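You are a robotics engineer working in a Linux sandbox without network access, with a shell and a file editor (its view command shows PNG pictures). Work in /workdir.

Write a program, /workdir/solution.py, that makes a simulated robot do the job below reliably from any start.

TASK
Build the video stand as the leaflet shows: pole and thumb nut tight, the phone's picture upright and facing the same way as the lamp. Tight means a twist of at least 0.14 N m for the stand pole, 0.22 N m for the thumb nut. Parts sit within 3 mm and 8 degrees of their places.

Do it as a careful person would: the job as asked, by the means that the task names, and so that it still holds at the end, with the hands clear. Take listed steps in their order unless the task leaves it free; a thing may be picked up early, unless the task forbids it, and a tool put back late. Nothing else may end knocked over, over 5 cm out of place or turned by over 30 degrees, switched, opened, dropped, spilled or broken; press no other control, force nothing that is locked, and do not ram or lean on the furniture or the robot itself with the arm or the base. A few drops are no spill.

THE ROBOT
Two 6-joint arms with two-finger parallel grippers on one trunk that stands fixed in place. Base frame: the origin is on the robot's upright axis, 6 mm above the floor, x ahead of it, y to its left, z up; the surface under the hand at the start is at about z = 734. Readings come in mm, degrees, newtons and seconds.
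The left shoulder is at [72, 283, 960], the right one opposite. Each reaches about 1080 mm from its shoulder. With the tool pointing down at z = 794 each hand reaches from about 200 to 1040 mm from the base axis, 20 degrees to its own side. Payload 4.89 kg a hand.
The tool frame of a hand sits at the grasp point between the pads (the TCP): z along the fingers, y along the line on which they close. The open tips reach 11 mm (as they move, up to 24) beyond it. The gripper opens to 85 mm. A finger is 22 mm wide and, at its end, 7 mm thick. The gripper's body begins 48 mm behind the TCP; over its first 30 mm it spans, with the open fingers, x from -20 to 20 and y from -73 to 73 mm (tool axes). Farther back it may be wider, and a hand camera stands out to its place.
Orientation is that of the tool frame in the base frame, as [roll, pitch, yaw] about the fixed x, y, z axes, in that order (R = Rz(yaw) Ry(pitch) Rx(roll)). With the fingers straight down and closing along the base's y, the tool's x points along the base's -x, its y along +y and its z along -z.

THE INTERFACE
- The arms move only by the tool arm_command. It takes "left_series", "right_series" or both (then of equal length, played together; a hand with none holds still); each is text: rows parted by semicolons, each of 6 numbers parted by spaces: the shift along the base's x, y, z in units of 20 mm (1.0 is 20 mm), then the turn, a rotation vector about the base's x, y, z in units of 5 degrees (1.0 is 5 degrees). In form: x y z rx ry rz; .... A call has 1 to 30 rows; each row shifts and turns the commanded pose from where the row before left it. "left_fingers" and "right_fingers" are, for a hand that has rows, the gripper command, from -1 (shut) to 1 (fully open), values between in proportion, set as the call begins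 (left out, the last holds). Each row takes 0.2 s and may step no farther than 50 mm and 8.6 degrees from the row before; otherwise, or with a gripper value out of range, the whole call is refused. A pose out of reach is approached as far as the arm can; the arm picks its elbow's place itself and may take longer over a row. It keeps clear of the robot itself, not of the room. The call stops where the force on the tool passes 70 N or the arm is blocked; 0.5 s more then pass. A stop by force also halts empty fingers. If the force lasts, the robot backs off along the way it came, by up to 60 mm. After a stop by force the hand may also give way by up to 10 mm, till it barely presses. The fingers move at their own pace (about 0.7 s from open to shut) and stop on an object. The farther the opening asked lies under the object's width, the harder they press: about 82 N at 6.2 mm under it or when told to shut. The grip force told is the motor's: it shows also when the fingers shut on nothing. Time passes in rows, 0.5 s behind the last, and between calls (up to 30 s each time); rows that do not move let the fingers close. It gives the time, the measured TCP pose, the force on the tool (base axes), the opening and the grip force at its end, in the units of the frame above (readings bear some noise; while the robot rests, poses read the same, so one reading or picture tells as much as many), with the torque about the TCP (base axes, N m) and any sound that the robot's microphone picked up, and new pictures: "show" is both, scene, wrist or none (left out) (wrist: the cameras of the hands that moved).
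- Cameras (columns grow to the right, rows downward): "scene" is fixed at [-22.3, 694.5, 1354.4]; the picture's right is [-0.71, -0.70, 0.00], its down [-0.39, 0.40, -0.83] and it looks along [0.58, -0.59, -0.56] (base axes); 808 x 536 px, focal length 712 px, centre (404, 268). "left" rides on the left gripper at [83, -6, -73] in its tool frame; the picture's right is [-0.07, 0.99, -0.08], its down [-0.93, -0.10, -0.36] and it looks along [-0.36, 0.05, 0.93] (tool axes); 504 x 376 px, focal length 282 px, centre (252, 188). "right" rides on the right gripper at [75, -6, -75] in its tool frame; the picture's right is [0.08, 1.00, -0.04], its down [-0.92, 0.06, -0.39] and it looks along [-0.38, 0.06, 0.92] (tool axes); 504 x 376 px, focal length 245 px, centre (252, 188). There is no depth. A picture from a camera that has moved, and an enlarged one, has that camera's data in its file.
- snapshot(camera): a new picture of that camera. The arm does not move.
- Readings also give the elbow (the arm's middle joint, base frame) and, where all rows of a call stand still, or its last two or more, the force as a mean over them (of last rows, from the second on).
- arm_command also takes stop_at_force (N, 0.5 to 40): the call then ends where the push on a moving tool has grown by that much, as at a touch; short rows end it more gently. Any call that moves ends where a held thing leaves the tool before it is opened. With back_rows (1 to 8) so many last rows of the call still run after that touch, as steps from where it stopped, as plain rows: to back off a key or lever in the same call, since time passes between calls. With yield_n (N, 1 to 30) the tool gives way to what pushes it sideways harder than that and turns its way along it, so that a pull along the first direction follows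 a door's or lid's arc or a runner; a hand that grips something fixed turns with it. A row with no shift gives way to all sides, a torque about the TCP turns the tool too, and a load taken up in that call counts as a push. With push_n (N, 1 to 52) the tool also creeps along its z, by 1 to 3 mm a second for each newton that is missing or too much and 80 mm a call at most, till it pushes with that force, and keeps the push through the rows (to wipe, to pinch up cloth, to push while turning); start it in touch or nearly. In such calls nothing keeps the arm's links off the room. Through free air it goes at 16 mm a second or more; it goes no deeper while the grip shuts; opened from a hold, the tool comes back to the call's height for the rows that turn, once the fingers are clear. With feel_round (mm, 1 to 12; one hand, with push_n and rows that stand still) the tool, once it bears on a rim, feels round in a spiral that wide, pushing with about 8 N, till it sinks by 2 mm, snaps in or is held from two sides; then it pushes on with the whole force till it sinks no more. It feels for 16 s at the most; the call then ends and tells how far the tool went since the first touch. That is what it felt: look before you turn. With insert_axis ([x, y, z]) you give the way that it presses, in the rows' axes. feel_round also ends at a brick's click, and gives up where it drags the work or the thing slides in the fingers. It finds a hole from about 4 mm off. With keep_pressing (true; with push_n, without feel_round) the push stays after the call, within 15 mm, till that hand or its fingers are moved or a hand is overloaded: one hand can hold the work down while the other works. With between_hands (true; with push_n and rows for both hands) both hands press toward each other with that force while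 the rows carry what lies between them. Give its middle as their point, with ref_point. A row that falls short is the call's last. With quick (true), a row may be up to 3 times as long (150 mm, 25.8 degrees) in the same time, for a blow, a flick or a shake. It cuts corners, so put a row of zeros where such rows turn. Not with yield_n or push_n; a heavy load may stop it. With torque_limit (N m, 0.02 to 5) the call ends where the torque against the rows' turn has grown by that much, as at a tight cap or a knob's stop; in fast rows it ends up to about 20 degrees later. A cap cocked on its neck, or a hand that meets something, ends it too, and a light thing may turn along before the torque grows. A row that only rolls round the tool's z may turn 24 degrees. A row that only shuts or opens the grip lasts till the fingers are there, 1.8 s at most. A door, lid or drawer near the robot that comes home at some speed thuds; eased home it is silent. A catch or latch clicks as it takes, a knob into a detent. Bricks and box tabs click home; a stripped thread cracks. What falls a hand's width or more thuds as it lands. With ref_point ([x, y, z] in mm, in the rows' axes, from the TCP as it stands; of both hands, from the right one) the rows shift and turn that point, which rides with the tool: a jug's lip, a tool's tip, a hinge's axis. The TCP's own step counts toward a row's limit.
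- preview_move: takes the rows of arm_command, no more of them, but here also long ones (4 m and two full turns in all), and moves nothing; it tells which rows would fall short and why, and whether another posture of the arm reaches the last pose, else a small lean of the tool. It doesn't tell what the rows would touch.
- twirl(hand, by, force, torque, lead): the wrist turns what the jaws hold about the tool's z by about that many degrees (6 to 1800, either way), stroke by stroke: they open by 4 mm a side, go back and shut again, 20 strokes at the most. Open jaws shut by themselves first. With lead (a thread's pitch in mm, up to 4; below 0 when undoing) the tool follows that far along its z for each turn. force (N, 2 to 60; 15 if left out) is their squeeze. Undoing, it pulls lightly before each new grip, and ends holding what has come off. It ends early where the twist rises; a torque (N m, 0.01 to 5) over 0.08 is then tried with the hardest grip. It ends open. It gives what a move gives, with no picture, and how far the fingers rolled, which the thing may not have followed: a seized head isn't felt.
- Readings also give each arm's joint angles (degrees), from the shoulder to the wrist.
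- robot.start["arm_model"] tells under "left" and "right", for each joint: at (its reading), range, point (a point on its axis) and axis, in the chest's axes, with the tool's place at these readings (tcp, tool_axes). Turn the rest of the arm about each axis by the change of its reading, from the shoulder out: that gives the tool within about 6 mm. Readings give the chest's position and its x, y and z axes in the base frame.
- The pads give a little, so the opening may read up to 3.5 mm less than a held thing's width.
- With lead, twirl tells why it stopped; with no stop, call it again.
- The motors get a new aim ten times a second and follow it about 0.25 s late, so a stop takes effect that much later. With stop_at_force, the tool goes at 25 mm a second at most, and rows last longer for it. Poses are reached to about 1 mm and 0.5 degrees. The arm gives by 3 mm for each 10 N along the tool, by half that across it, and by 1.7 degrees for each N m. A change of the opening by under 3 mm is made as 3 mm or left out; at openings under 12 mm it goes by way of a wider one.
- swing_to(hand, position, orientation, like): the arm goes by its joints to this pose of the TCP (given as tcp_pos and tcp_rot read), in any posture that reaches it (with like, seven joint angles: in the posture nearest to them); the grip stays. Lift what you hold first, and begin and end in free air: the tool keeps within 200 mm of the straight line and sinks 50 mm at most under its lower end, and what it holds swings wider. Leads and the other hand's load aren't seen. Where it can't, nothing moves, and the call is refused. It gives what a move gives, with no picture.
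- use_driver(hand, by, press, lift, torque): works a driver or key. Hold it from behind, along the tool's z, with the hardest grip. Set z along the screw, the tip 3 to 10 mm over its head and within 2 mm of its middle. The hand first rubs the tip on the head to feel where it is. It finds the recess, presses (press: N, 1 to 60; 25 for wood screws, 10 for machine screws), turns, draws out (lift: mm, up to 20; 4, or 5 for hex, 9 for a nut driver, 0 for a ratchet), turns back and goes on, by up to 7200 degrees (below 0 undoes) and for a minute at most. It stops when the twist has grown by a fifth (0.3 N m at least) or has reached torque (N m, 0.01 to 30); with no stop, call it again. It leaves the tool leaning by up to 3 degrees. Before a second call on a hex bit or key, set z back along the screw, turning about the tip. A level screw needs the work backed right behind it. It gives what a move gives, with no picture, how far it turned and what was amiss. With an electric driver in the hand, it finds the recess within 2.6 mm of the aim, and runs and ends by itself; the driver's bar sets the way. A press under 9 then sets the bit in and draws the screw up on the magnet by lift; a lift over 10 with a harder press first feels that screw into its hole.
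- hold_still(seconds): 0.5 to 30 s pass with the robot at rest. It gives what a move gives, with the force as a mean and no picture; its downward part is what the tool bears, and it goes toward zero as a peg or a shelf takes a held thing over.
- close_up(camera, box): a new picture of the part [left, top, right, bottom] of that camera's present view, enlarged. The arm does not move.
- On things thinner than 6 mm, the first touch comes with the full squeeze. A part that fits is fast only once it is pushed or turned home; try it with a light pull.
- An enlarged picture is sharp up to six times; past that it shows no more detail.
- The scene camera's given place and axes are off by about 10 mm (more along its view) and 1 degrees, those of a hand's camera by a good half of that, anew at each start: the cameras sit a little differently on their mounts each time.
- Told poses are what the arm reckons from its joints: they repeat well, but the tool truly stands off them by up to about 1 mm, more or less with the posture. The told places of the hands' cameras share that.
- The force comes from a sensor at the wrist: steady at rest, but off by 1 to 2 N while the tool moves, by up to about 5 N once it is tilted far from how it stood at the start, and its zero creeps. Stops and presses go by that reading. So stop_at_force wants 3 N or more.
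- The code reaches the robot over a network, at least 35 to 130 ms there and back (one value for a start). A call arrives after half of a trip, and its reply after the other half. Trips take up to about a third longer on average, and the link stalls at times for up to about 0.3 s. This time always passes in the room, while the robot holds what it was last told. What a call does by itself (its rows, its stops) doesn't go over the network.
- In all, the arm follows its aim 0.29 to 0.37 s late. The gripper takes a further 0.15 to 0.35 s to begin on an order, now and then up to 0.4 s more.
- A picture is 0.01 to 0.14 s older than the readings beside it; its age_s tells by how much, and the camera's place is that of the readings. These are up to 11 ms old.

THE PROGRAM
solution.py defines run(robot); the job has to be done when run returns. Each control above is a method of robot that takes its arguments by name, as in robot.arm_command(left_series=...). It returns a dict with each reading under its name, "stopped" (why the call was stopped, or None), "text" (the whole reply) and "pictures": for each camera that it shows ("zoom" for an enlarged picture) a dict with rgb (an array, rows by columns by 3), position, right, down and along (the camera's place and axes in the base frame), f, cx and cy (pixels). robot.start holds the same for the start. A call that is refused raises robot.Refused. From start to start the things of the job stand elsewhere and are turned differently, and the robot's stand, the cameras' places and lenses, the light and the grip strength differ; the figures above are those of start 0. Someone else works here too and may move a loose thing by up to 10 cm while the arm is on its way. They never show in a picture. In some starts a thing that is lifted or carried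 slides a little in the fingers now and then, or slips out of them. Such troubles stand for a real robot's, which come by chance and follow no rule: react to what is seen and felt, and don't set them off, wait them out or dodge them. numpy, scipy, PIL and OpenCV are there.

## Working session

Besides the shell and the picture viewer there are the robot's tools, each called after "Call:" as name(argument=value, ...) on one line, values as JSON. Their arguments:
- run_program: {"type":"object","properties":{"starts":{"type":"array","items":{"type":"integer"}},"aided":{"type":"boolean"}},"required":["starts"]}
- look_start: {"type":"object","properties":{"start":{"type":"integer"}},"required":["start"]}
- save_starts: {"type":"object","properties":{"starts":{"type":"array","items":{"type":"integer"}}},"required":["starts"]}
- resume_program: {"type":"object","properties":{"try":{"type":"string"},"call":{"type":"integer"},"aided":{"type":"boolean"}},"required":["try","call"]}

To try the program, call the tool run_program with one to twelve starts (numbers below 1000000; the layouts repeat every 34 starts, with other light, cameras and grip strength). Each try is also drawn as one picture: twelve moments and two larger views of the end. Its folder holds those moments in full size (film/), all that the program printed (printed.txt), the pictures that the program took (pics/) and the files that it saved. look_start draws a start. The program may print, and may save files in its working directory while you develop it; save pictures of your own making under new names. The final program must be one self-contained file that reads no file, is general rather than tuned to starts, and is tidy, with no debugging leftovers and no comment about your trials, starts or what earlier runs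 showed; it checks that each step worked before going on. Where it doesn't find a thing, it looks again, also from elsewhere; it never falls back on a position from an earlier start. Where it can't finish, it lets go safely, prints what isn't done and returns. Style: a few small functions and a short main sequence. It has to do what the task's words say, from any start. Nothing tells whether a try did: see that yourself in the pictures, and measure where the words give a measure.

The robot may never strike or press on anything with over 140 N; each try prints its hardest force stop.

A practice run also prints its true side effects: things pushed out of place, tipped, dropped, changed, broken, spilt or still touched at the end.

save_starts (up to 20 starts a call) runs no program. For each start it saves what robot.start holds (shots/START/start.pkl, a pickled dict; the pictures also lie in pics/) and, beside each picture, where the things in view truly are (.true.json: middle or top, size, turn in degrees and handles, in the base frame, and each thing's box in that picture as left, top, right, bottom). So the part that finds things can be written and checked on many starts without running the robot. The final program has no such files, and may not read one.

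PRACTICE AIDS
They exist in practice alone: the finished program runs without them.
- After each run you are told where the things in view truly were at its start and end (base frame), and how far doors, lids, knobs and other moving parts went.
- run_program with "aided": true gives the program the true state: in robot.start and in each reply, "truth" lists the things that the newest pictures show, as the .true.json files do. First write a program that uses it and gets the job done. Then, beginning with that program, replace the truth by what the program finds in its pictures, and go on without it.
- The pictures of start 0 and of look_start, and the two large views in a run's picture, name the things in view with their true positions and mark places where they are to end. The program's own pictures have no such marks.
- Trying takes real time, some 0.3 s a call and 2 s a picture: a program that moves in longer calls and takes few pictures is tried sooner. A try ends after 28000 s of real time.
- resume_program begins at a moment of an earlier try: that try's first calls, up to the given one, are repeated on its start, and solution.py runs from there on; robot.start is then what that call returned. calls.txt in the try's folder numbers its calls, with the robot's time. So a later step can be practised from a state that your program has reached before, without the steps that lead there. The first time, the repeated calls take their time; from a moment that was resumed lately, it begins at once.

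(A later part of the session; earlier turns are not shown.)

```bash
cd /workdir && cat src/e_bench.py src/f_search.py
```

```text
# ---------------------------------------------------------------- moving about and looking

TABLE_ABOUT = 734
DETOURS = (0, 0), (0, 50), (60, 0), (0, 110), (130, 0), (0, 190), (70, 140), (0, 280), (180, 180)     # back and up
MARGIN = 25             # the room that a hand keeps on its way, where it can
CAMERA_SLANT = 25       # between a camera's axis and its tool's


def vantages(arm, target, bearings, slants, distances):
    """Tool poses from which the camera looks at the target along a bearing, slanted from the plumb line."""
    camera = arm.mount @ arm.mount_error
    for distance, slant, bearing, side in product(distances, slants, bearings, (1, -1)):
        tool = pose(turn=Z * (bearing + 90 - 90 * side)) @ pose(turn=Y * (180 + CAMERA_SLANT - side * slant))
        yield pose(target - put(tool @ camera, distance * Z)) @ tool


class Space:
    """The free room among the table, some things and, if given, the other arm."""

    def __init__(self, bench, things, other=None):
        self.bench = bench
        bodies = [(thing.shape, thing.frame) for thing in things] + ([(other.hand, other.tool)] if other else [])
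        points = np.vstack([put(frame, shape.cloud) for shape, frame in bodies])
        self.points = points[bench.height(points) > 1]
        self.tree = KDTree(self.points)
        self.balls = other.links(other.joints) if other else np.zeros((1, 3))

    def beside(self, shape, frame):
        """The least gap between a body and anything that stands on the table."""
        near = self.points[self.tree.query_ball_point(put(frame, shape.middle), shape.radius + 30)]
        return min(shape.gap(put(inv(frame), near)).min(initial=99), shape.gap(put(inv(frame), self.balls)).min() - LINK_RADIUS)

    def under(self, shape, frame):
        return self.bench.height(put(frame, shape.corners)).min()

    def round_hand(self, arm, tool):
        return min(gap(shape, tool @ frame) for shape, frame in arm.bodies for gap in (self.beside, self.under))

    def round_links(self, arm, joints):
        """The least gap round the arm's links, which also keep to the robot's front and the board's surroundings."""
        balls = arm.links(joints)
        gaps = [self.tree.query(balls, distance_upper_bound=200)[0], self.bench.height(balls),
                cdist(balls, self.balls).min(1) - LINK_RADIUS,
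                np.maximum(norm(balls[:, :2], axis=1) - 110, balls[:, 2] - arm.chest[2, 3] - 60)]
        if self.bench.board.pose is not None:
            local = put(inv(self.bench.board.pose), balls)
            gaps += [BOARD_HALF[0] + 380 - np.abs(local[:, 0]), BOARD_HALF[1] + 350 - local[:, 1]]
        return np.min(gaps) - LINK_RADIUS


class Bench:
    """The robot and what it knows of the things before it."""

    def __init__(self, robot):
        self.robot = robot
        self.arms = [Arm(robot, "left"), Arm(robot, "right")]
        self.board, self.leaflet, self.parts = Thing("work board", BOARD), Thing("leaflet", LEAFLET), kit()

    def other(self, arm):
        return self.arms[arm is self.arms[0]]

    def things(self, *but):
        """The things whose places are known."""
        return [thing for thing in (self.board, self.leaflet, *self.parts) if thing.pose is not None and thing not in but]

    def stand(self, first):
        """All that is built so far, beginning with this part of it."""
        return [first] + [part for part in self.parts if part.fitted and part is not first]

    def height(self, points):
        """How high each point is over the board or the table."""
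        if self.board.pose is None:
            return points[..., 2] - TABLE_ABOUT - BOARD_TOP
        local = put(inv(self.board.frame), points)
        return (local[..., 2] - BOARD_TOP * (np.abs(local[..., :2]) < BOARD_HALF - 0.5).all(-1)) * self.board.size

    def ground(self, points):
        """The places on the board or the table right under the points."""
        return points - self.height(points)[..., None] * Z

    def route(self, arm, goal, other=None, margin=MARGIN, at_goal=1):
        """Poses that take the hand round whatever is in the way to the goal, if it has so much room there, or None."""
        end = arm.solve(goal)
        if end is None or arm.avoids(goal):
            return None
        space = Space(self, self.things(arm.load), other)
        ends = [(tool, space.round_hand(arm, tool)) for tool in (arm.aim, goal)]
        if ends[1][1] < at_goal or space.round_links(arm, end) < 15:
            return None

        def wanted(tool):
            return min(margin, *(room - 2 + max(0, norm((tool - at)[:3, 3]) - 80) / 5 for at, room in ends))

        def free(stations, least=-np.inf):
            return all(space.round_hand(arm, tool) >= max(least, wanted(tool))
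                       for a, b in pairwise(stations) for tool in line(a, b, 25))

        def ways_out(tool, joints):
            outs = [pose(Z * up) @ tool @ pose(-Z * back) for back, up in DETOURS]
            return [(rank, out, arm.solve(out, joints) if rank else joints) for rank, out in enumerate(outs) if free([tool, out])]
        pairs = sorted(product(ways_out(arm.aim, arm.joints), ways_out(goal, end)), key=lambda pair: pair[0][0] + pair[1][0])
        for least, ((_, rise, first), (_, sink, last)) in product((12, 2), pairs):
            if first is not None and last is not None:
                swing = np.linspace(first, last, int(np.abs(last - first).max() / 3) + 2)
                stations = [rise, *(arm.forward(joints)[0] for joints in swing[1:-1]), sink]
                if all(space.round_links(arm, joints) > 15 for joints in swing[:0:-3]) and free([rise] + stations, least):
                    return line(arm.aim, rise) + in_rows(stations) + line(sink, goal)
        return None

    def travel(self, arm, goals, margin=MARGIN, at_goal=0.6 * MARGIN):
        """Takes the hand to the first of the goals that it can get to, coming back from the others; an idle arm makes way."""
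        other = self.other(arm)
        for goal in goals:
            route_past = partial(self.route, arm, goal, margin=margin, at_goal=at_goal)
            route = route_past(other)
            if not route and not other.busy and route_past(None):
                route = first_of(self.park(other, [place]) and route_past(other) for place in other.parks)
            if route:
                start = arm.aim
                arm.follow(route)
                self.settle()
                if arm.near(goal):
                    return True
                arm.barred.append(goal)
                got = np.argmin([norm((tool - arm.tool)[:3, 3]) + 5 * norm(turn_between(tool, arm.tool)) for tool in route])
                arm.follow([tool for a, b in pairwise([arm.aim, *route[:got][::-1], start, start]) for tool in line(a, b)])
        return False

    def go(self, arm, goal):
        arrives = partial(self.travel, arm, [goal], at_goal=1)
        if not (arrives(MARGIN) or arrives(MARGIN / 3) or self.park(arm) and arrives(MARGIN)):
            self.get_clear(arm)
            if not arrives(MARGIN / 3):
                arm.barred.append(goal)
                raise Setback(f"the {arm.side} hand found no way to its goal")

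    def get_clear(self, arm):
        """Feels its way up into free air, sideways first if something is above the hand or its load."""
        space = Space(self, self.things(arm.load), self.other(arm))

        def way(shift):
            return [pose(shift) @ arm.aim, pose(shift + 100 * Z) @ arm.aim]

        def worth(shift):
            rooms = [space.round_hand(arm, tool) for a, b in pairwise([arm.aim, *way(shift)]) for tool in line(a, b, 15)]
            return min(15, *rooms) + np.clip(rooms, 0, 25).mean() / 10 - norm(shift) / 100
        shifts = [put(pose(turn=Z * bearing), X * length) for length in (50, 100, 160) for bearing in range(0, 360, 30)]
        for tool in way(max([0 * X, *shifts], key=worth)):
            if arm.move(tool, step=5, stop_at_force=6):
                break

    def set_fingers(self, arm, opening):
        """Sets the empty hand's opening, rising first where it lacks the room."""
        if abs(opening - arm.opening) > 2:
            if Space(self, self.things(), self.other(arm)).beside(hand_shape(opening), arm.tool) < 2:
                self.park(arm)
            arm.fingers(opening)

    def park(self, arm, places=None):
        route = first_of(self.route(arm, place, self.other(arm)) for place in places or arm.parks)
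        if route and not arm.near(route[-1]):
            arm.follow(route + route[-1:])
        return bool(route)

    def settle(self):
        reply = self.robot.hold_still(seconds=0.5)
        for arm in self.arms:
            arm.read(reply)

    def picture(self, arm, centre, half):
        corners = np.r_[centre - half, centre + half].clip(0, np.tile(PICTURE, 2))
        return self.robot.close_up(camera=arm.side, box=corners.tolist())["pictures"]["zoom"]

    def wide_view(self, arm, distance):
        """All that the camera sees, in four enlarged tiles."""
        tiles = [[self.picture(arm, PICTURE * (x, y) / 4, PICTURE / 4) for y in (1, 3)] for x in (1, 3)]
        image = joined(*(joined(upper["rgb"], lower["rgb"]).swapaxes(0, 1) for upper, lower in tiles)).swapaxes(0, 1)
        if arm.white is None:
            arm.white = colour_cast(image)
        return View(arm, tiles[0][0], image, distance, [(each.hand, each.tool) for each in self.arms])

    def close_view(self, arm, target, span):
        """An enlarged picture of so many mm round the target."""
        local = put(inv(arm.tool @ arm.mount @ arm.mount_error), target)
        half = np.clip(span / local[2] * arm.focal / PICTURE[1], 1 / 6, 1) * PICTURE / 2
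        picture = self.picture(arm, np.clip(local[:2] / local[2] * arm.focal + PICTURE / 2, half, PICTURE - half), half)
        return View(arm, picture, picture["rgb"], local[2], [(each.hand, each.tool) for each in self.arms])


# ---------------------------------------------------------------- finding things

LIKELY = 0.25       # the least likeness at which a thing counts as seen
SURE = 0.38         # the likeness from which no better pose is sought
WORK_AREA = (-480, -220), (480, 290)
ROUNDS = (8, 6, 4, 3, 2, 1.5)


def find_board(bench):
    """A first pose of the board, from the beige that the cameras see from high up; gives the views that this took."""
    xs, ys = np.mgrid[100:1000:3, -600:600:3]
    plane, views = np.dstack([xs, ys, np.full(xs.shape, TABLE_ABOUT + BOARD_TOP)]), []
    for ahead, aside in (580, 180), (430, 220), (700, 300):
        for arm in bench.arms:
            target = np.array([ahead, aside * arm.sign, TABLE_ABOUT])
            bench.travel(arm, vantages(arm, target, (0,), (5, 15), (560, 500, 450)))
            views.append(bench.wide_view(arm, 500))
        beige = sum(view.sample(BEIGE, view.project(plane)).astype(int) for view in views) > 0
        labels = ndimage.label(ndimage.binary_opening(beige, iterations=3))[0]
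        sizes = np.bincount(labels[labels > 0], minlength=1)
        centre, sides, yaw = cv2.minAreaRect(plane[sizes[labels] > sizes.max() / 5][:, :2].astype(np.float32))
        if np.allclose(sorted(sides, reverse=True), 2 * BOARD_HALF, rtol=0.2):
            yaw = (yaw + 90 * (sides[0] < sides[1])) % 180 - 180
            bench.board.pose, bench.board.size = pose((*centre, TABLE_ABOUT), Z * yaw), max(sides) / 2 / BOARD_HALF[0]
            return views
    raise Setback("the work board is nowhere to be seen")


def sweep(bench, bearings):
    """Wide views of each half of the board and the table round it."""
    views = []
    for arm in bench.arms:
        bench.park(bench.other(arm))
        target, distance = put(bench.board.pose, np.array([-200 * arm.sign, 15, 0])), 1.5 * arm.focal
        for bearing in np.multiply(bearings, -arm.sign) + heading(bench.board.pose) + 90:
            if bench.travel(arm, vantages(arm, target, (bearing,), (27, 18, 9), (distance, distance + 50))):
                views.append(bench.wide_view(arm, distance))
    return views


def calibrate(bench, views):
    """Finds the board, the size of the set and how the cameras truly sit on the hands."""
    outline = replace(bench.board, kind=BOARD_OUTLINE)
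    fit([[outline]], views, [], (30, 24, 18, 12, 8), calibrate=True)
    bench.board = replace(outline, kind=BOARD)
    fit([[bench.board]], views, [], (8, 6, 6, 4, 4, 3, 2, 1.5), calibrate=True)
    for part in bench.parts:
        part.size = bench.board.size


def grid_over(bench, low, high):
    """Points over a stretch of the table, given by two corners in the board's frame."""
    points = np.moveaxis(np.mgrid[low[0]:high[0]:3, low[1]:high[1]:3, 0:1], 0, -1)
    return bench.ground(put(bench.board.pose, points)) + np.arange(3, 72, 3)[:, None] * Z


def flipped(thing, turn):
    return replace(thing, pose=turned(thing.pose, thing.pose[:3, :3] @ turn, thing.middle))


def settled(bench, views, guess):
    """The guess fitted to the pictures, in its tilt unless another is clearly better, with its likeness."""
    kept, free, others = replace(guess), replace(guess), bench.things()
    return best_first([(fit([[kept]], views, others, ROUNDS, level=[kept])[0], kept),
                       (fit([[free]], views, others, ROUNDS[:3] + ROUNDS)[0] - 0.04, free)])[0]


def bettered(settle, score, thing):
    """A poor match, settled anew from poses round about it, since what has fallen may lean anyhow."""
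    best = score, thing
    for angle in (25, 42, 16) if score < SURE else ():
        axes, last = (X, Y, Z, -X, -Y, -Z), best[1]
        guessed = [flipped(last, turn) for turn in (*np.multiply(axes, angle), *thing.kind.twins)]
        guessed += [replace(last, pose=last.pose @ pose(12 * axis)) for axis in axes]
        best = best_first([best, *map(settle, guessed)])[0]
    return best if best[0] > max(score, LIKELY) + 0.05 else (score, thing)


def rough_match(bench, thing, blob, views):
    """The quick score of the thing in the blob, with the best guesses at its pose and the views that show it."""
    middle = blob.mean(0)
    views = [view for view in views if view.shows(middle[None], [])[0]]
    views = sorted(views, key=lambda view: norm(view.eye - middle) / view.focal)[:5]
    places = thinned(np.unique(bench.ground(blob).round(), axis=0), 500)
    ranked = best_first(guess for tilt in thing.kind.rests for guess in guesses(thing, tilt, views, places))
    return ranked[0][0] / (len(views) + 1), [guess for score, guess in ranked[:4] if score > 0], views


def match(bench, views, guess):
    """The guess fitted to the views, with its likeness; that is less if it floats or is sunk in."""
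    score, thing = settled(bench, views, guess)
    return score * (1 - 0.3 * ramp(abs(bench.height(put(thing.frame, thing.shape.corners)).min()), 4, 10)), thing


def search(bench, wanted, views, grid):
    """Gives a pose to each missing one of the wanted things that the views show, from the largest to the smallest."""
    wanted = [thing for thing in wanted if thing.pose is None]
    chosen = {colour: coloured(colour, views, grid) for colour in {thing.shape.colours[0] for thing in wanted}}
    for thing in sorted(wanted, key=lambda thing: -thing.shape.radius):
        colour, length = thing.shape.colours[0], extent(thing.shape.hulls[0].points)
        large = [blob for blob in blobs(colour, views, grid, chosen[colour], bench.things()) if extent(blob) > 0.35 * length]
        rough = best_first(rough_match(bench, thing, blob, views) for blob in large[:12])
        if found := [(*match(bench, near, guess), near) for _, guessed, near in rough[:3] for guess in guessed]:
            score, best, near = best_first(found)[0]
            score, best = bettered(partial(match, bench, near), score, best)
            thing.pose = best.pose if score > LIKELY else None


def survey(bench):
    """Finds the board, the leaflet and the parts, looking again from elsewhere while any is missing."""
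    views = find_board(bench) + sweep(bench, (0, 90, 180, -90))
    calibrate(bench, views)
    for bearings in (), (45, -45), (135, -135):
        views += sweep(bench, bearings) if bearings else []
        search(bench, [bench.leaflet], views, grid_over(bench, (-100, 170), (300, 380)))
        search(bench, bench.parts, views, grid_over(bench, *WORK_AREA))
        if all(thing.pose is not None for thing in (bench.leaflet, *bench.parts)):
            break
    fit([[thing] for thing in bench.things(bench.leaflet)], views, bench.things(), (3, 2, 1.5), True, level=bench.parts)


def go_and_see(bench, arm, points, eyes, slants, distance, share=0.55):
    """Takes the hand's camera to where it sees that share of the points, from another side than those eyes do."""
    middle, other = points.mean(0), bench.other(arm)
    bodies = [(thing.shape, thing.frame) for thing in bench.things()
              if thing.shape.gap(put(inv(thing.frame), points)).max() > 1] + [(other.hand, other.tool)]

    def good(tool):
        eye = (tool @ arm.mount)[:3, 3]
        return (all(45 < angle_between(eye - middle, taken - middle) < 140 for taken in eyes)
                and in_sight(points, eye, bodies).mean() > share)
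    bearings = np.multiply((-45, -15, -75, 15, -105, 45, -135, 90, 135, 180), arm.sign)
    bench.set_fingers(arm, OPEN)
    return bench.travel(arm, filter(good, vantages(arm, middle, bearings, slants, (distance, distance + 90))))


def close_views(bench, thing):
    """Two enlarged views of the thing from different sides, by the nearer hand if it can."""
    views, points, radius = [], put(thing.frame, thinned(thing.shape.cloud, 60)), thing.shape.radius
    for arm in sorted(bench.arms, key=lambda arm: -arm.sign * thing.middle[1]):
        while len(views) < 2 and not arm.busy and go_and_see(
                bench, arm, points, [view.eye for view in views], (50, 30), 170 + radius):
            views.append(bench.close_view(arm, thing.middle, 2 * radius + 40))
    return views


def phone_marks(bench, phone, views):
    """How well the phone's faces bear out its pose.

    Its picture has a warm sky over dark hills, and its green back has two lenses in an upper corner.
    """
    def warmth(xs, side, z):
        points, seen = put(phone.frame, np.array([(x, 4.3 * side, z) for x in xs])), []
        for view in views:
            if unit(view.eye - phone.middle) @ phone.pose[:3, 1] * side > 0.2:
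                columns, rows = view.project(points[view.shows(points, bench.things(bench.parts[-1]))]).round().astype(int).T
                seen += [(red - green) / (red + green) for red, green, _ in view.blurred(0.8)[rows, columns] + 10.0]
        return np.mean(seen) if seen else np.nan
    sky, hills = (warmth((-52, -36, 36, 52), -1, z) for z in (50, 14))
    lenses, blank, back = warmth((-52, -36), 1, 50), warmth((-15, 36, 52), 1, 50), warmth((-40, 0, 40), 1, 32)
    return np.nansum([sky, sky - hills, -back, lenses - blank, 0.03 * phone.pose[2, 2]])


def sight(bench, thing, least):
    """Measures the thing's pose from near by and gives the views; where it isn't there, its place is forgotten."""
    views = close_views(bench, thing)
    settle = partial(settled, bench, views)
    score, best = bettered(settle, *best_first(settle(flipped(thing, turn)) for turn in (0 * Z, *thing.kind.twins))[0])
    if thing.kind is PHONE:
        best = max((flipped(best, axis * 180) for axis in (0 * Z, Z, X, Y)), key=lambda way: phone_marks(bench, way, views))
    thing.pose = best.pose if score > least else None
    return views


def locate(bench, thing):
    """Sights the thing; where it is no longer in its place, searches for it from ever new sides and on its seat.

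    The diffuser's ends look alike: where it has toppled, the lower one is that which is nearer to where it stood.
    """
    last = bench.board.pose if thing.pose is None else thing.pose
    for attempt in range(7):
        if attempt == 2 and thing.parent and thing.parent.fitted:
            thing.pose = pose(Z * 3) @ thing.seats()[0]
        if thing.pose is None:
            search(bench, [thing], sweep(bench, np.array([0, 100, -100]) + 25 * attempt), grid_over(bench, *WORK_AREA))
        views = [] if thing.pose is None else sight(bench, thing, LIKELY - 0.01 * attempt)
        if thing.pose is not None:
            if thing.kind is DIFFUSER and abs(thing.pose[2, 2]) < 0.7:
                thing.pose = min(thing.pose, flipped(thing, X * 180).pose, key=lambda way: norm((way - last)[:2, 3]))
            return views
        for view in views:
            view.arm.barred.append(view.told @ inv(view.arm.mount))
    raise Setback(f"the {thing.name} is nowhere to be seen")


def locate_tower(bench, tower):
    """Finds which way parts that are plugged into one another lean; the lowest comes first."""
    for part in tower:
        part.pose, part.fitted = part.seats()[0], False
    views, pivot = close_views(bench, tower[len(tower) // 2]), tower[0].pose[:3, 3]
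    tilts = [put(pose(turn=Z * bearing), X * angle) for angle in (6, 14, 22) for bearing in range(0, 360, 30)]
    guessed = [[replace(part, pose=turned(part.pose, tilt, pivot)) for part in tower] for tilt in tilts]
    for part, seen in zip(tower, max(guessed, key=lambda group: fit([group], views, bench.things(*tower) + group, ROUNDS))):
        part.pose = seen.pose


def locate_bar(bench, bar):
    """Measures the stand's place and turn by its bar; tells whether that is still about where it was."""
    views, axle = close_views(bench, bar), bar.pose[:3, 3]
    spin = max(range(-80, 81, 2), key=lambda spin: sum(
        view.agreement(replace(bar, pose=turned(bar.pose, Z * spin, axle)), axle[None], axle) for view in views) - abs(spin) / 20)
    for part in bench.stand(bar):
        part.pose = turned(part.pose, Z * spin, axle)
    return fit([bench.stand(bar)], views, bench.things(), ROUNDS, level=[bar])[0] > LIKELY


def locate_stand(bench):
    """Measures where the foot is by now, with all that is fitted to it."""
    foot, pole, bar, *_ = bench.parts
    if bar.fitted and locate_bar(bench, bar):
        return
    locate(bench, foot)
    for part in bench.stand(foot)[:0:-1]:
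        part.pose = pose((pole.seats()[0] - pole.pose)[:3, 3]) @ part.pose
    if bar.fitted:
        locate_bar(bench, bar)
```

```bash
cd /workdir && cat src/g_plan.py src/c_arm.py; cat dev/main_z.py dev/rebuild.py; cat runs/058_start168712/printed.txt | head -40
```

```text
# ---------------------------------------------------------------- choosing a grip

APPROACH = 35       # the straight last stretch to a grip, and the first one away from it
MEETING = 500, 0, 1060      # where one hand passes a part to the other


@dataclass
class Plan:
    arm: Arm
    hold: np.ndarray        # the part's pose in the tool frame
    target: np.ndarray      # the pose that the part is to get
    grip: Grip
    width: float
    cost: float

    @property
    def opening(self):
        return wide_enough(self.width)


def wide_enough(width):
    return min(round(width) + 10, OPEN)


def lean(tool):
    return angle_between(tool[:3, 2], -Z)


def holds(part, target, most_lean):
    """The ways to hold the part both as it lies and at the target, as (cost, grip, hold); the plainest first."""
    found = []
    for rank, grip in enumerate(part.kind.grips):
        for yaw, flip, pitch, depth in product(grip.yaws, (-90, 90), range(0, 360, 15), grip.depths):
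            tool = (pose(np.multiply(grip.point, part.size), X * grip.roll) @ pose(turn=Z * (yaw + flip))
                    @ pose(turn=Y * pitch) @ pose(Z * (depth * part.size - tip_reach(grip.width * part.size))))
            taking, leaving = lean(part.pose @ tool), lean(target @ tool)
            if taking < 70 and leaving < most_lean:
                cost = (taking / 30) ** 2 + (leaving / 30) ** 2 + leaving / 30 + 0.5 * rank + 0.7 * grip.depths.index(depth)
                found.append((cost + 4 * abs((part.pose @ tool)[2, 1]), grip, inv(tool)))
    return sorted(found, key=lambda item: item[0])


def strain(space, arm, hand, tool, lift):
    """The cost of working at this pose: it grows as the room shrinks and the arm twists, and is infinite where it can't."""
    stations = [tool, tool @ pose(-Z * APPROACH / 2), tool @ pose(-Z * APPROACH), pose(Z * lift) @ tool]
    room = space.beside(hand, tool) if space.under(hand, tool) > 0.8 else 0
    joints = arm.solve(tool) if room > 1 else None
    if joints is None or space.round_links(arm, joints) < 18:
        return np.inf
    room = min(room, *(space.beside(hand, station) for station in stations[1:]))
    for station in stations[2:]:
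        there = arm.solve(station, joints) if room > 1 and not arm.avoids(station) else None
        if there is None or not space.bench.other(arm).can_yield(arm, station, there):
            return np.inf
    return 12 / min(room, 12) - 1 + (joints[6] / 150) ** 4 + ((joints[5] - 90) / 60) ** 4 + ramp(-arm.sign * tool[1, 3], -100, 300)


def plans(bench, part, targets, most_lean, start=None):
    """The ways for one hand to take the part from the start to one of the targets, all tilted alike; the best first."""
    space, found, known = Space(bench, bench.things(part)), [], {}
    part = part if start is None else replace(part, pose=start)

    def cost_at(arm, width, tool):
        key = arm.side, width, tuple((tool * (30, 30, 30, 1)).round().ravel())
        if key not in known:
            known[key] = strain(space, arm, hand_shape(round(width), wide_enough(width)), tool, part.kind.depth + 15)
        return known[key]
    for plain, grip, hold in holds(part, targets[0], most_lean):
        while found and found[0].cost <= plain:
            yield found.pop(0)
        width = grip.width * part.size
        if hand_shape(round(width) + 4).gap(put(hold, part.shape.cloud * part.size)).min() < 0:
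            continue
        for arm, target in product(bench.arms, targets):
            cost = plain + cost_at(arm, width, part.pose @ inv(hold))
            if cost < np.inf:
                cost += cost_at(arm, width, target @ inv(hold))
            if cost < np.inf:
                found.append(Plan(arm, hold, target, grip, width, cost + norm(turn_between(part.pose, target)) / 900))
        found.sort(key=lambda plan: plan.cost)
    yield from found


def direct_plan(bench, part, seats, start=None):
    """The best way to take the part straight to a seat, or None; what has a thread is held along its axis."""
    return next(plans(bench, part, seats, 3 if part.kind.torque else 50, start), None)


def free_places(bench, part, attitude):
    """Poses for the part, tilted as given, at a few roomy places on the board."""
    places = put(bench.board.frame, np.mgrid[-280:281:20, -100:101:20, BOARD_TOP:BOARD_TOP + 1].reshape(3, -1).T)
    room = KDTree(Space(bench, bench.things()).points[:, :2]).query(places[:, :2])[0] - part.shape.radius
    worth = room.clip(max=50) - norm(places[:, :2] - (540, part.middle[1] / 2), axis=1) / 12
    chosen = []
    for place in places[np.argsort(-worth)]:
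        if len(chosen) < 3 and all(norm(place - other) > 80 for other in chosen):
            chosen.append(place)
    corners = put(attitude, part.shape.corners * part.size)
    underside = np.r_[corners[:, :2].mean(0), corners[:, 2].min()]
    return [pose(place, Z * turn) @ pose(-underside) @ attitude for place in chosen for turn in range(0, 360, 45)]


def moving_plan(bench, part, attitude):
    """A way to set the part down at a roomy place, tilted as given and turned otherwise than it is, or None."""
    targets = [place for place in free_places(bench, part, attitude) if norm(turn_between(part.pose, place)) > 60]
    return next(plans(bench, part, targets, 70), None)


def staging_plan(bench, part, seats, attitude):
    """A way to set the part down, tilted as given, where it can then be taken straight to a seat, or None."""
    ways = islice(plans(bench, part, free_places(bench, part, attitude), 70), 60)
    firsts = {id(plan.target): plan for plan in reversed(list(ways))}
    return next((plan for plan in sorted(firsts.values(), key=lambda plan: plan.cost)[:6]
                 if direct_plan(bench, part, seats, plan.target)), None)


def share_part(first, second):
    """Whether two hands can hold the part together, and either can come or go meanwhile."""
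    a, b = (hand_shape(round(plan.width), plan.opening) for plan in (first, second))
    between = first.hold @ inv(second.hold)
    return first.arm is not second.arm and between[2, 2] < 0.3 and all(
        a.gap(put(pose(Z * leaving) @ between @ pose(-Z * coming), b.cloud)).min() > 4
        for leaving, coming in [(0, 0), (APPROACH, 0), (0, APPROACH)])


def relay_plans(bench, part, seats):
    """A way for one hand to hold the part out, and one for the other to take it from there to a seat, or None."""
    takings = islice(plans(bench, part, [part.pose], 50), 40)
    leavings = [plan for seat in seats[:2] for plan in islice(plans(bench, part, [seat], 3 if part.kind.torque else 20, seat), 20)]
    space = Space(bench, bench.things(part))
    for first, second in sorted(product(takings, leavings), key=lambda pair: pair[0].cost + pair[1].cost):
        if share_part(first, second):
            a, b = first.hold[2, :3], second.hold[2, :3]
            even = Rotation.align_vectors([Y * first.arm.sign, -Z], [b - a, a + b + 1e-3])[0].as_rotvec(degrees=True)
            for roll in 0, -25, 25:
                meeting = pose(MEETING, Y * roll) @ pose(turn=even) @ pose(-part.shape.middle)
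                if all(strain(space, plan.arm, hand_shape(plan.opening), meeting @ inv(plan.hold) @ pose(-Z * back), 0) < 7
                       for plan in (first, second) for back in (0, APPROACH)):
                    return replace(first, target=meeting), second
    return None


def free_shifts(bench, part):
    """The shifts by which the part can slide, clear of other things and of the table's edges; into the most room first."""
    space, points = Space(bench, bench.things(part)), put(part.frame, thinned(part.shape.cloud, 80))
    from_above = KDTree(space.points[:, :2])

    def room(shift):
        inside = BOARD_HALF + (40, 15) - np.abs(put(inv(bench.board.frame), part.middle + shift)[:2] - (0, 35))
        return np.array([*inside, *(gap(part.shape, pose(shift) @ part.frame) for gap in (space.beside, space.under))])

    def cost(shift):
        drop = (bench.height(points + shift) - bench.height(points)).max()
        return 2 * drop + norm(shift) / 10 - from_above.query((points + shift)[:, :2])[0].clip(max=70).mean()
    least = room(0 * X).clip(max=0) - 1
    shifts = [put(pose(turn=Z * bearing), X * length) for length in (30, 60, 90) for bearing in range(0, 360, 20)]
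    return sorted((shift for shift in shifts if all((room(shift * k / 6) > least).all() for k in range(6, 0, -1))), key=cost)


def shoving_plan(bench, part):
    """A way to push the part into more room with the tips of the shut fingers, as (arm, tool, shift), or None."""
    hand, everything, space = hand_shape(0), Space(bench, bench.things()), Space(bench, bench.things(part))
    points, tips = put(part.frame, part.shape.cloud), hand.corners[hand.corners[:, 2] > 0]
    level = points[:, 2].min() + np.clip(0.45 * np.ptp(points[:, 2]), 3, 5)
    for shift in free_shifts(bench, part):
        way, offsets = unit(shift), (points - part.middle) * (1, 1, 0)
        behind = part.middle + way * ((offsets @ way)[norm(np.cross(offsets, way), axis=1) < 12].min() - 14)
        for slant, bearing, roll in product((0, 25, 45, 60), range(0, 360, 30), range(0, 360, 90)):
            tool = pose(behind, Z * bearing) @ pose(turn=Y * (180 - slant)) @ pose(-Z * tip_reach(0), Z * roll)
            tool[2, 3] += level - put(tool, tips)[:, 2].min()
            if (slant or not roll) and all(space.beside(hand, pose(shift * k / 6) @ tool) > 2 for k in range(7)):
                for arm in bench.arms:
                    if strain(everything, arm, hand, tool, 0) + strain(space, arm, hand, pose(shift) @ tool, 0) < 16:
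                        return arm, tool, shift
    return None


def roomiest(bench, bar):
    """The bar's seats that leave the most room over the loose parts, with its front towards the robot if it may be."""
    loose = [(KDTree(put(thing.frame, thing.shape.cloud)[:, :2]), min(thing.shape.radius / 30, 2))
             for thing in bench.things(bench.board, bar) if not thing.fitted]
    outline = np.r_[bar.shape.cloud, CRADLE.shape.cloud + (*BAR_SOCKETS[2], 0)][::9] * bar.size

    def crowding(seat):
        return norm(turn_between(seat, bench.board.pose)) / 300 + sum(
            weight * ramp(tree.query(put(seat, outline)[:, :2])[0].min(), 60, 0) ** 2 for tree, weight in loose)
    return sorted(bar.seats(), key=crowding)[:2]
# ---------------------------------------------------------------- the arms

OPEN = 85
LINK_RADIUS = 62
PARKS = (330, 340, 1180), (330, 390, 1340), (640, 400, 1220)
GIVE = 0.3      # how far the arm gives for each newton along the tool


def tip_reach(opening):
    """How far the finger tips reach beyond the TCP; they swing forward as they shut."""
    return np.sqrt(57 ** 2 - (opening / 2 - 5.2) ** 2) - 32.3


@lru_cache(maxsize=None)
def hand_shape(*openings):
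    """The room that the hand takes, in the tool frame, as its fingers move between these openings."""
    def finger(opening):
        y, z = opening / 2, tip_reach(opening)
        return [np.r_[box(11, (y, y + 7), (z - 38, z - 3)), box(8, (y, y + 7), (z - 38, z))],
                box(8, (y + 7, y + 14), (z - 38, z - 5)),
                np.r_[box(20, (y + 1, y + 18), (z - 52, z - 36)), box(15, (y + 1, y + 34), (z - 58, z - 42)),
                      box(20, (y / 3, 57 + y / 2), (-90, -66))]]
    links = [np.vstack(corners) for corners in zip(*map(finger, openings))]
    body = [box(22, 44, (-100, -46)), rod((42, -310), (42, -96))[::4], box((-58, -30), 22, (-122, -76)),
            box((64, 106), 25, (-122, -74)), box((30, 80), 15, (-130, -102))]
    return Shape(*[(DARK, corners) for corners in links + [link * (1, -1, 1) for link in links] + body])


def camera_pose(picture):
    axes = np.array([picture["right"], picture["down"], picture["along"]]).T
    return pose(picture["position"], Rotation.from_matrix(axes).as_rotvec(degrees=True))


class Arm:
    def __init__(self, robot, side):
        start = robot.start
        self.robot, self.side, self.sign = robot, side, 1 if side == "left" else -1
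        self.model = {key: np.array(value, float) for key, value in start["arm_model"][side].items()}
        self.chest = pose(start["chest position"])
        self.aim = None             # the commanded pose, from which the next rows count
        self.load = None            # the thing in the fingers
        self.hold = None            # its pose in the tool frame
        self.grip = 0               # the opening at which the fingers met it
        self.source = None          # its pose at that time
        self.first_hold = None      # the same in the tool frame
        self.barred = []            # poses that are not to be tried again
        self.read(start)
        self.parks = [pose(np.multiply(place, (1, self.sign, 1)), Y * 180) for place in PARKS]
        self.parked_links = [self.links(joints) for joints in map(self.solve, self.parks) if joints is not None]
        self.mount = inv(self.tool) @ camera_pose(start["pictures"][side])
        self.focal = start["pictures"][side]["f"]
        self.mount_error = np.eye(4)
        self.white = None           # the camera's colour cast

    @property
    def hand(self):
        return hand_shape(round(self.opening))

    @property
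    def busy(self):
        return self.load is not None

    @property
    def eye(self):
        return (self.tool @ self.mount)[:3, 3]

    @property
    def roll(self):
        """The wrist's angle, counted about the tool's z."""
        return self.joints[6] * np.sign(self.model["axis"][6] @ self.model["tool_axes"][2])

    @property
    def bodies(self):
        """The hand and its load, each with its frame on the tool."""
        return [(self.hand, np.eye(4))] + ([(self.load.shape, inv(self.tool) @ self.load.frame)] if self.load else [])

    def read(self, reply):
        position, angles, joints, self.force, self.moment, self.opening = (reply[f"{self.side}_{key}"] for key in (
            "tcp_pos", "tcp_rot", "joint angles", "wrist_force", "moment", "opening"))
        self.tool = pose(position, Rotation.from_euler("xyz", angles, degrees=True).as_rotvec(degrees=True))
        self.joints = np.array(joints)
        if self.aim is None or reply["stopped"] or not self.near(self.aim):
            self.aim = self.tool
        if self.load:
            self.load.pose = self.tool @ self.hold
            if self.opening < max(self.grip - 3.7, 0.4 * self.grip):
                lost, self.load = self.load, None
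                raise Setback(f"the {lost.name} slipped out of the fingers")
        return reply

    def near(self, goal):
        return alike(self.tool, goal, 4, 2)

    def avoids(self, goal):
        return any(alike(goal, barred, 45, 12) for barred in self.barred)

    def follow(self, poses, opening=None, **options):
        """Runs the tool through these poses, a row each; tells why it was stopped, if it was."""
        if opening is not None:
            options[f"{self.side}_fingers"] = float(np.clip(2 * opening / OPEN - 1, -1, 1))
        for first in range(0, len(poses), 30):
            part = poses[first:first + 30]
            rows = [np.r_[(b[:3, 3] - a[:3, 3]) / 20, turn_between(a, b) / 5] for a, b in zip([self.aim] + part, part)]
            series = "; ".join(" ".join(f"{value:.5f}" for value in row) for row in rows)
            self.aim = part[-1]
            reply = self.read(self.robot.arm_command(**{f"{self.side}_series": series}, **options))
            if self.aim is not part[-1] or "push_n" in options:
                self.aim = self.tool
                break
        return reply["stopped"]

    def move(self, goal, step=45, **options):
        return self.follow(line(self.aim, goal, step) + [goal], **options)

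    def reach(self, goal, **options):
        """Moves to the goal and, unless stopped, takes up what the joints' play leaves of the way."""
        for _ in range(0 if self.move(goal, **options) else 3):
            left = (goal - self.tool)[:3, 3]
            if alike(self.tool, goal, 10, 3) and norm(left * (1, 1, 0.3)) > 0.35:
                self.move(pose(0.8 * left) @ self.aim)

    def fingers(self, opening):
        return self.follow([self.aim], opening)

    def take(self, part, hold):
        self.load, self.hold, self.grip, self.source, self.first_hold = part, hold, self.opening, part.pose, hold

    def ease(self):
        """Takes off what is left of a downward push."""
        self.move(pose(Z * GIVE * self.force[2]) @ self.aim)
        self.aim = self.tool

    def forward(self, joints):
        """The tool's pose, and a point on each joint's axis with that axis."""
        frame, points, axes = self.chest, [], []
        for point, axis, angle in zip(self.model["point"], self.model["axis"], joints - self.model["at"]):
            points.append(put(frame, point))
            axes.append(frame[:3, :3] @ axis)
            joint = pose(point, axis * angle)
            joint[:3, 3] -= joint[:3, :3] @ point
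            frame = frame @ joint
        tool = frame @ pose(self.model["tcp"])
        tool[:3, :3] = tool[:3, :3] @ self.model["tool_axes"].T
        return tool, np.array(points), np.array(axes)

    def solve(self, goal, seed=None):
        """Joint angles that reach the goal in the arm's usual posture, well within their ranges, or None."""
        joints = np.array(self.model["at"] if seed is None else seed)
        for _ in range(25):
            tool, points, axes = self.forward(joints)
            error = np.r_[goal[:3, 3] - tool[:3, 3], 300 * cv2.Rodrigues(goal[:3, :3] @ tool[:3, :3].T)[0][:, 0]]
            if norm(error) < 1:
                if seed is None:
                    joints[6] = (joints[6] + 180) % 360 - 180
                low, high = self.model["range"].T
                within = ((joints > low + 7) & (joints < high - 7)) | (low == high)
                return joints if within.all() and 20 < joints[5] < 160 and joints[3] > 15 else None
            jacobian = np.r_[np.cross(axes, tool[:3, 3] - points).T, 300 * axes.T]
            step = np.degrees(np.linalg.solve(jacobian.T @ jacobian + 10 * np.eye(7), jacobian.T @ error))
            joints += step * min(1, 30 / np.abs(step).max())
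        return None

    def can_yield(self, other, tool, joints):
        """Whether this arm can be parked clear of the other one in that pose."""
        return any(min(other.hand.gap(put(inv(tool), balls)).min(), cdist(other.links(joints), balls).min() - LINK_RADIUS)
                   > LINK_RADIUS + 18 for balls in self.parked_links)

    def links(self, joints):
        """Centres of balls that cover the arm from the shoulder to the wrist."""
        _, points, axes = self.forward(joints)
        shoulder, elbow, wrist, knuckle = points[[1, 3, 4, 5]]
        beside = elbow + axes[1] * ((shoulder - elbow) @ axes[1])
        chain = [shoulder, beside, elbow, wrist, knuckle, points[6] + axes[6] * ((knuckle - points[6]) @ axes[6])]
        return np.vstack([np.linspace(a, b, int(norm(b - a) / 45) + 2) for a, b in zip(chain, chain[1:])])


def body(robot):
    b=rebuilt(robot,640058,10,-93,(447,-88,758)); d=b.parts[10]; locate_stand(b)
    for gap,squeeze in (1.8,8),(1.2,8),(0.8,8),(0.4,8),(1.2,4),(0.8,4),(0.4,4),(0,4):
        locate(b,d); log('bottom over board %.1f'%b.height(put(d.frame,d.shape.corners)).min())
        up=replace(d,pose=pose(Z*2.5)@d.pose); keep=d.pose; d.pose=up.pose
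        plan=next(plans(b,d,[d.pose],50)); arm=plan.arm; tool=d.pose@inv(plan.hold); d.pose=keep
        b.set_fingers(arm,plan.opening); b.go(arm,tool@pose(-Z*APPROACH)); arm.reach(tool@pose(-Z*29)); arm.move(arm.aim@pose(Z*29),stop_at_force=8); feel(arm,'at',tool)
        swing=tip_reach(plan.width)-tip_reach(arm.opening)
        r=arm.move(arm.aim@pose(Z*(6+swing)),step=1,stop_at_force=TOUCH); feel(arm,'touch %s tips z %.1f'%(bool(r),arm.tool[2,3]-tip_reach(arm.opening)),tool)
        g=arm.tool@pose(-Z*(swing+gap)); arm.move(g); feel(arm,'raised %.1f'%swing,g)
        r=arm.fingers(plan.width-squeeze); feel(arm,'RESULT gap %.1f sq %d %s'%(gap,squeeze,r),g)
        low=arm.aim; arm.move(pose(Z*20)@low,step=5); feel(arm,'lifted'); truly(b,d)
        arm.move(low,step=3,stop_at_force=TOUCH); arm.fingers(plan.opening); arm.move(pose(Z*35)@low)
def run(robot): guarded(body, Spy(robot))
from types import SimpleNamespace as NS
def rebuilt(robot, start, fitted, bar_yaw, foot):
    """a bench for a resumed unaided try: the first `fitted` parts are built; the rest is surveyed anew (cached)"""
    st=pickle.load(open(f'/workdir/shots/{start}/start.pkl','rb')); robot.start=st
    b=Bench(robot); BENCH.append(b)
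    T={t['name']:t for c in ('scene','left','right') for t in (lambda j: j if isinstance(j,list) else j['things'])(json.load(open(f'/workdir/shots/{start}/pics/000_{c}.true.json')))}
    B,L=T['beige work board'],T['video stand leaflet']; k=max(B['size'])/660
    b.board.size=k; b.board.pose=pose(B['centre'],Z*B['yaw'])@pose(-b.board.shape.middle*k)
    b.leaflet.pose=pose(L['centre'],Z*L['yaw'])@pose(turn=X*60)@pose(-b.leaflet.shape.middle)
    P=b.parts
    for p in P: p.size=k
    P[0].pose=pose(foot)@pose(-P[0].shape.middle*k)
    for p in P[1:fitted]:
        p.pose=p.seats()[0]; p.fitted=True
        if p.kind is BAR: p.pose=p.pose@pose(turn=Z*bar_yaw)
    for a in b.arms: a.aim=None
    b.settle()
    for a in b.arms:
        if a.tool[2,3]<1000: b.get_clear(a)
        b.park(a); b.set_fingers(a,OPEN)
    views=sweep(b,(0,90,180,-90)); calibrate(b,views); log('k',b.board.size)
    search(b,P,views,grid_over(b,*WORK_AREA))
    for a in b.arms: b.park(a)
    save_state(b,'rebuilt')
    return b
The stand pole is in its place.
The cross bar is in its place.
The thumb nut is in its place.
The lamp's riser is in its place.
The microphone's riser is in its place.
The phone cradle is in its place.
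The microphone holder is in its place.
The video lamp is in its place.
The microphone is in its place.
Trying again: the amber diffuser is no longer where it was.
Trying again: the amber diffuser is no longer where it was.
Trying again: the amber diffuser is no longer where it was.
Trying again: the amber diffuser is no longer where it was.
Trying again: the amber diffuser is no longer where it was.
The amber diffuser is in its place.
The lamp battery is in its place.
The windscreen is in its place.
The demo phone is in its place.
The amber diffuser is in its place.
The lamp battery is in its place.
The windscreen is in its place.
The demo phone is in its place.
The video stand is built.
```

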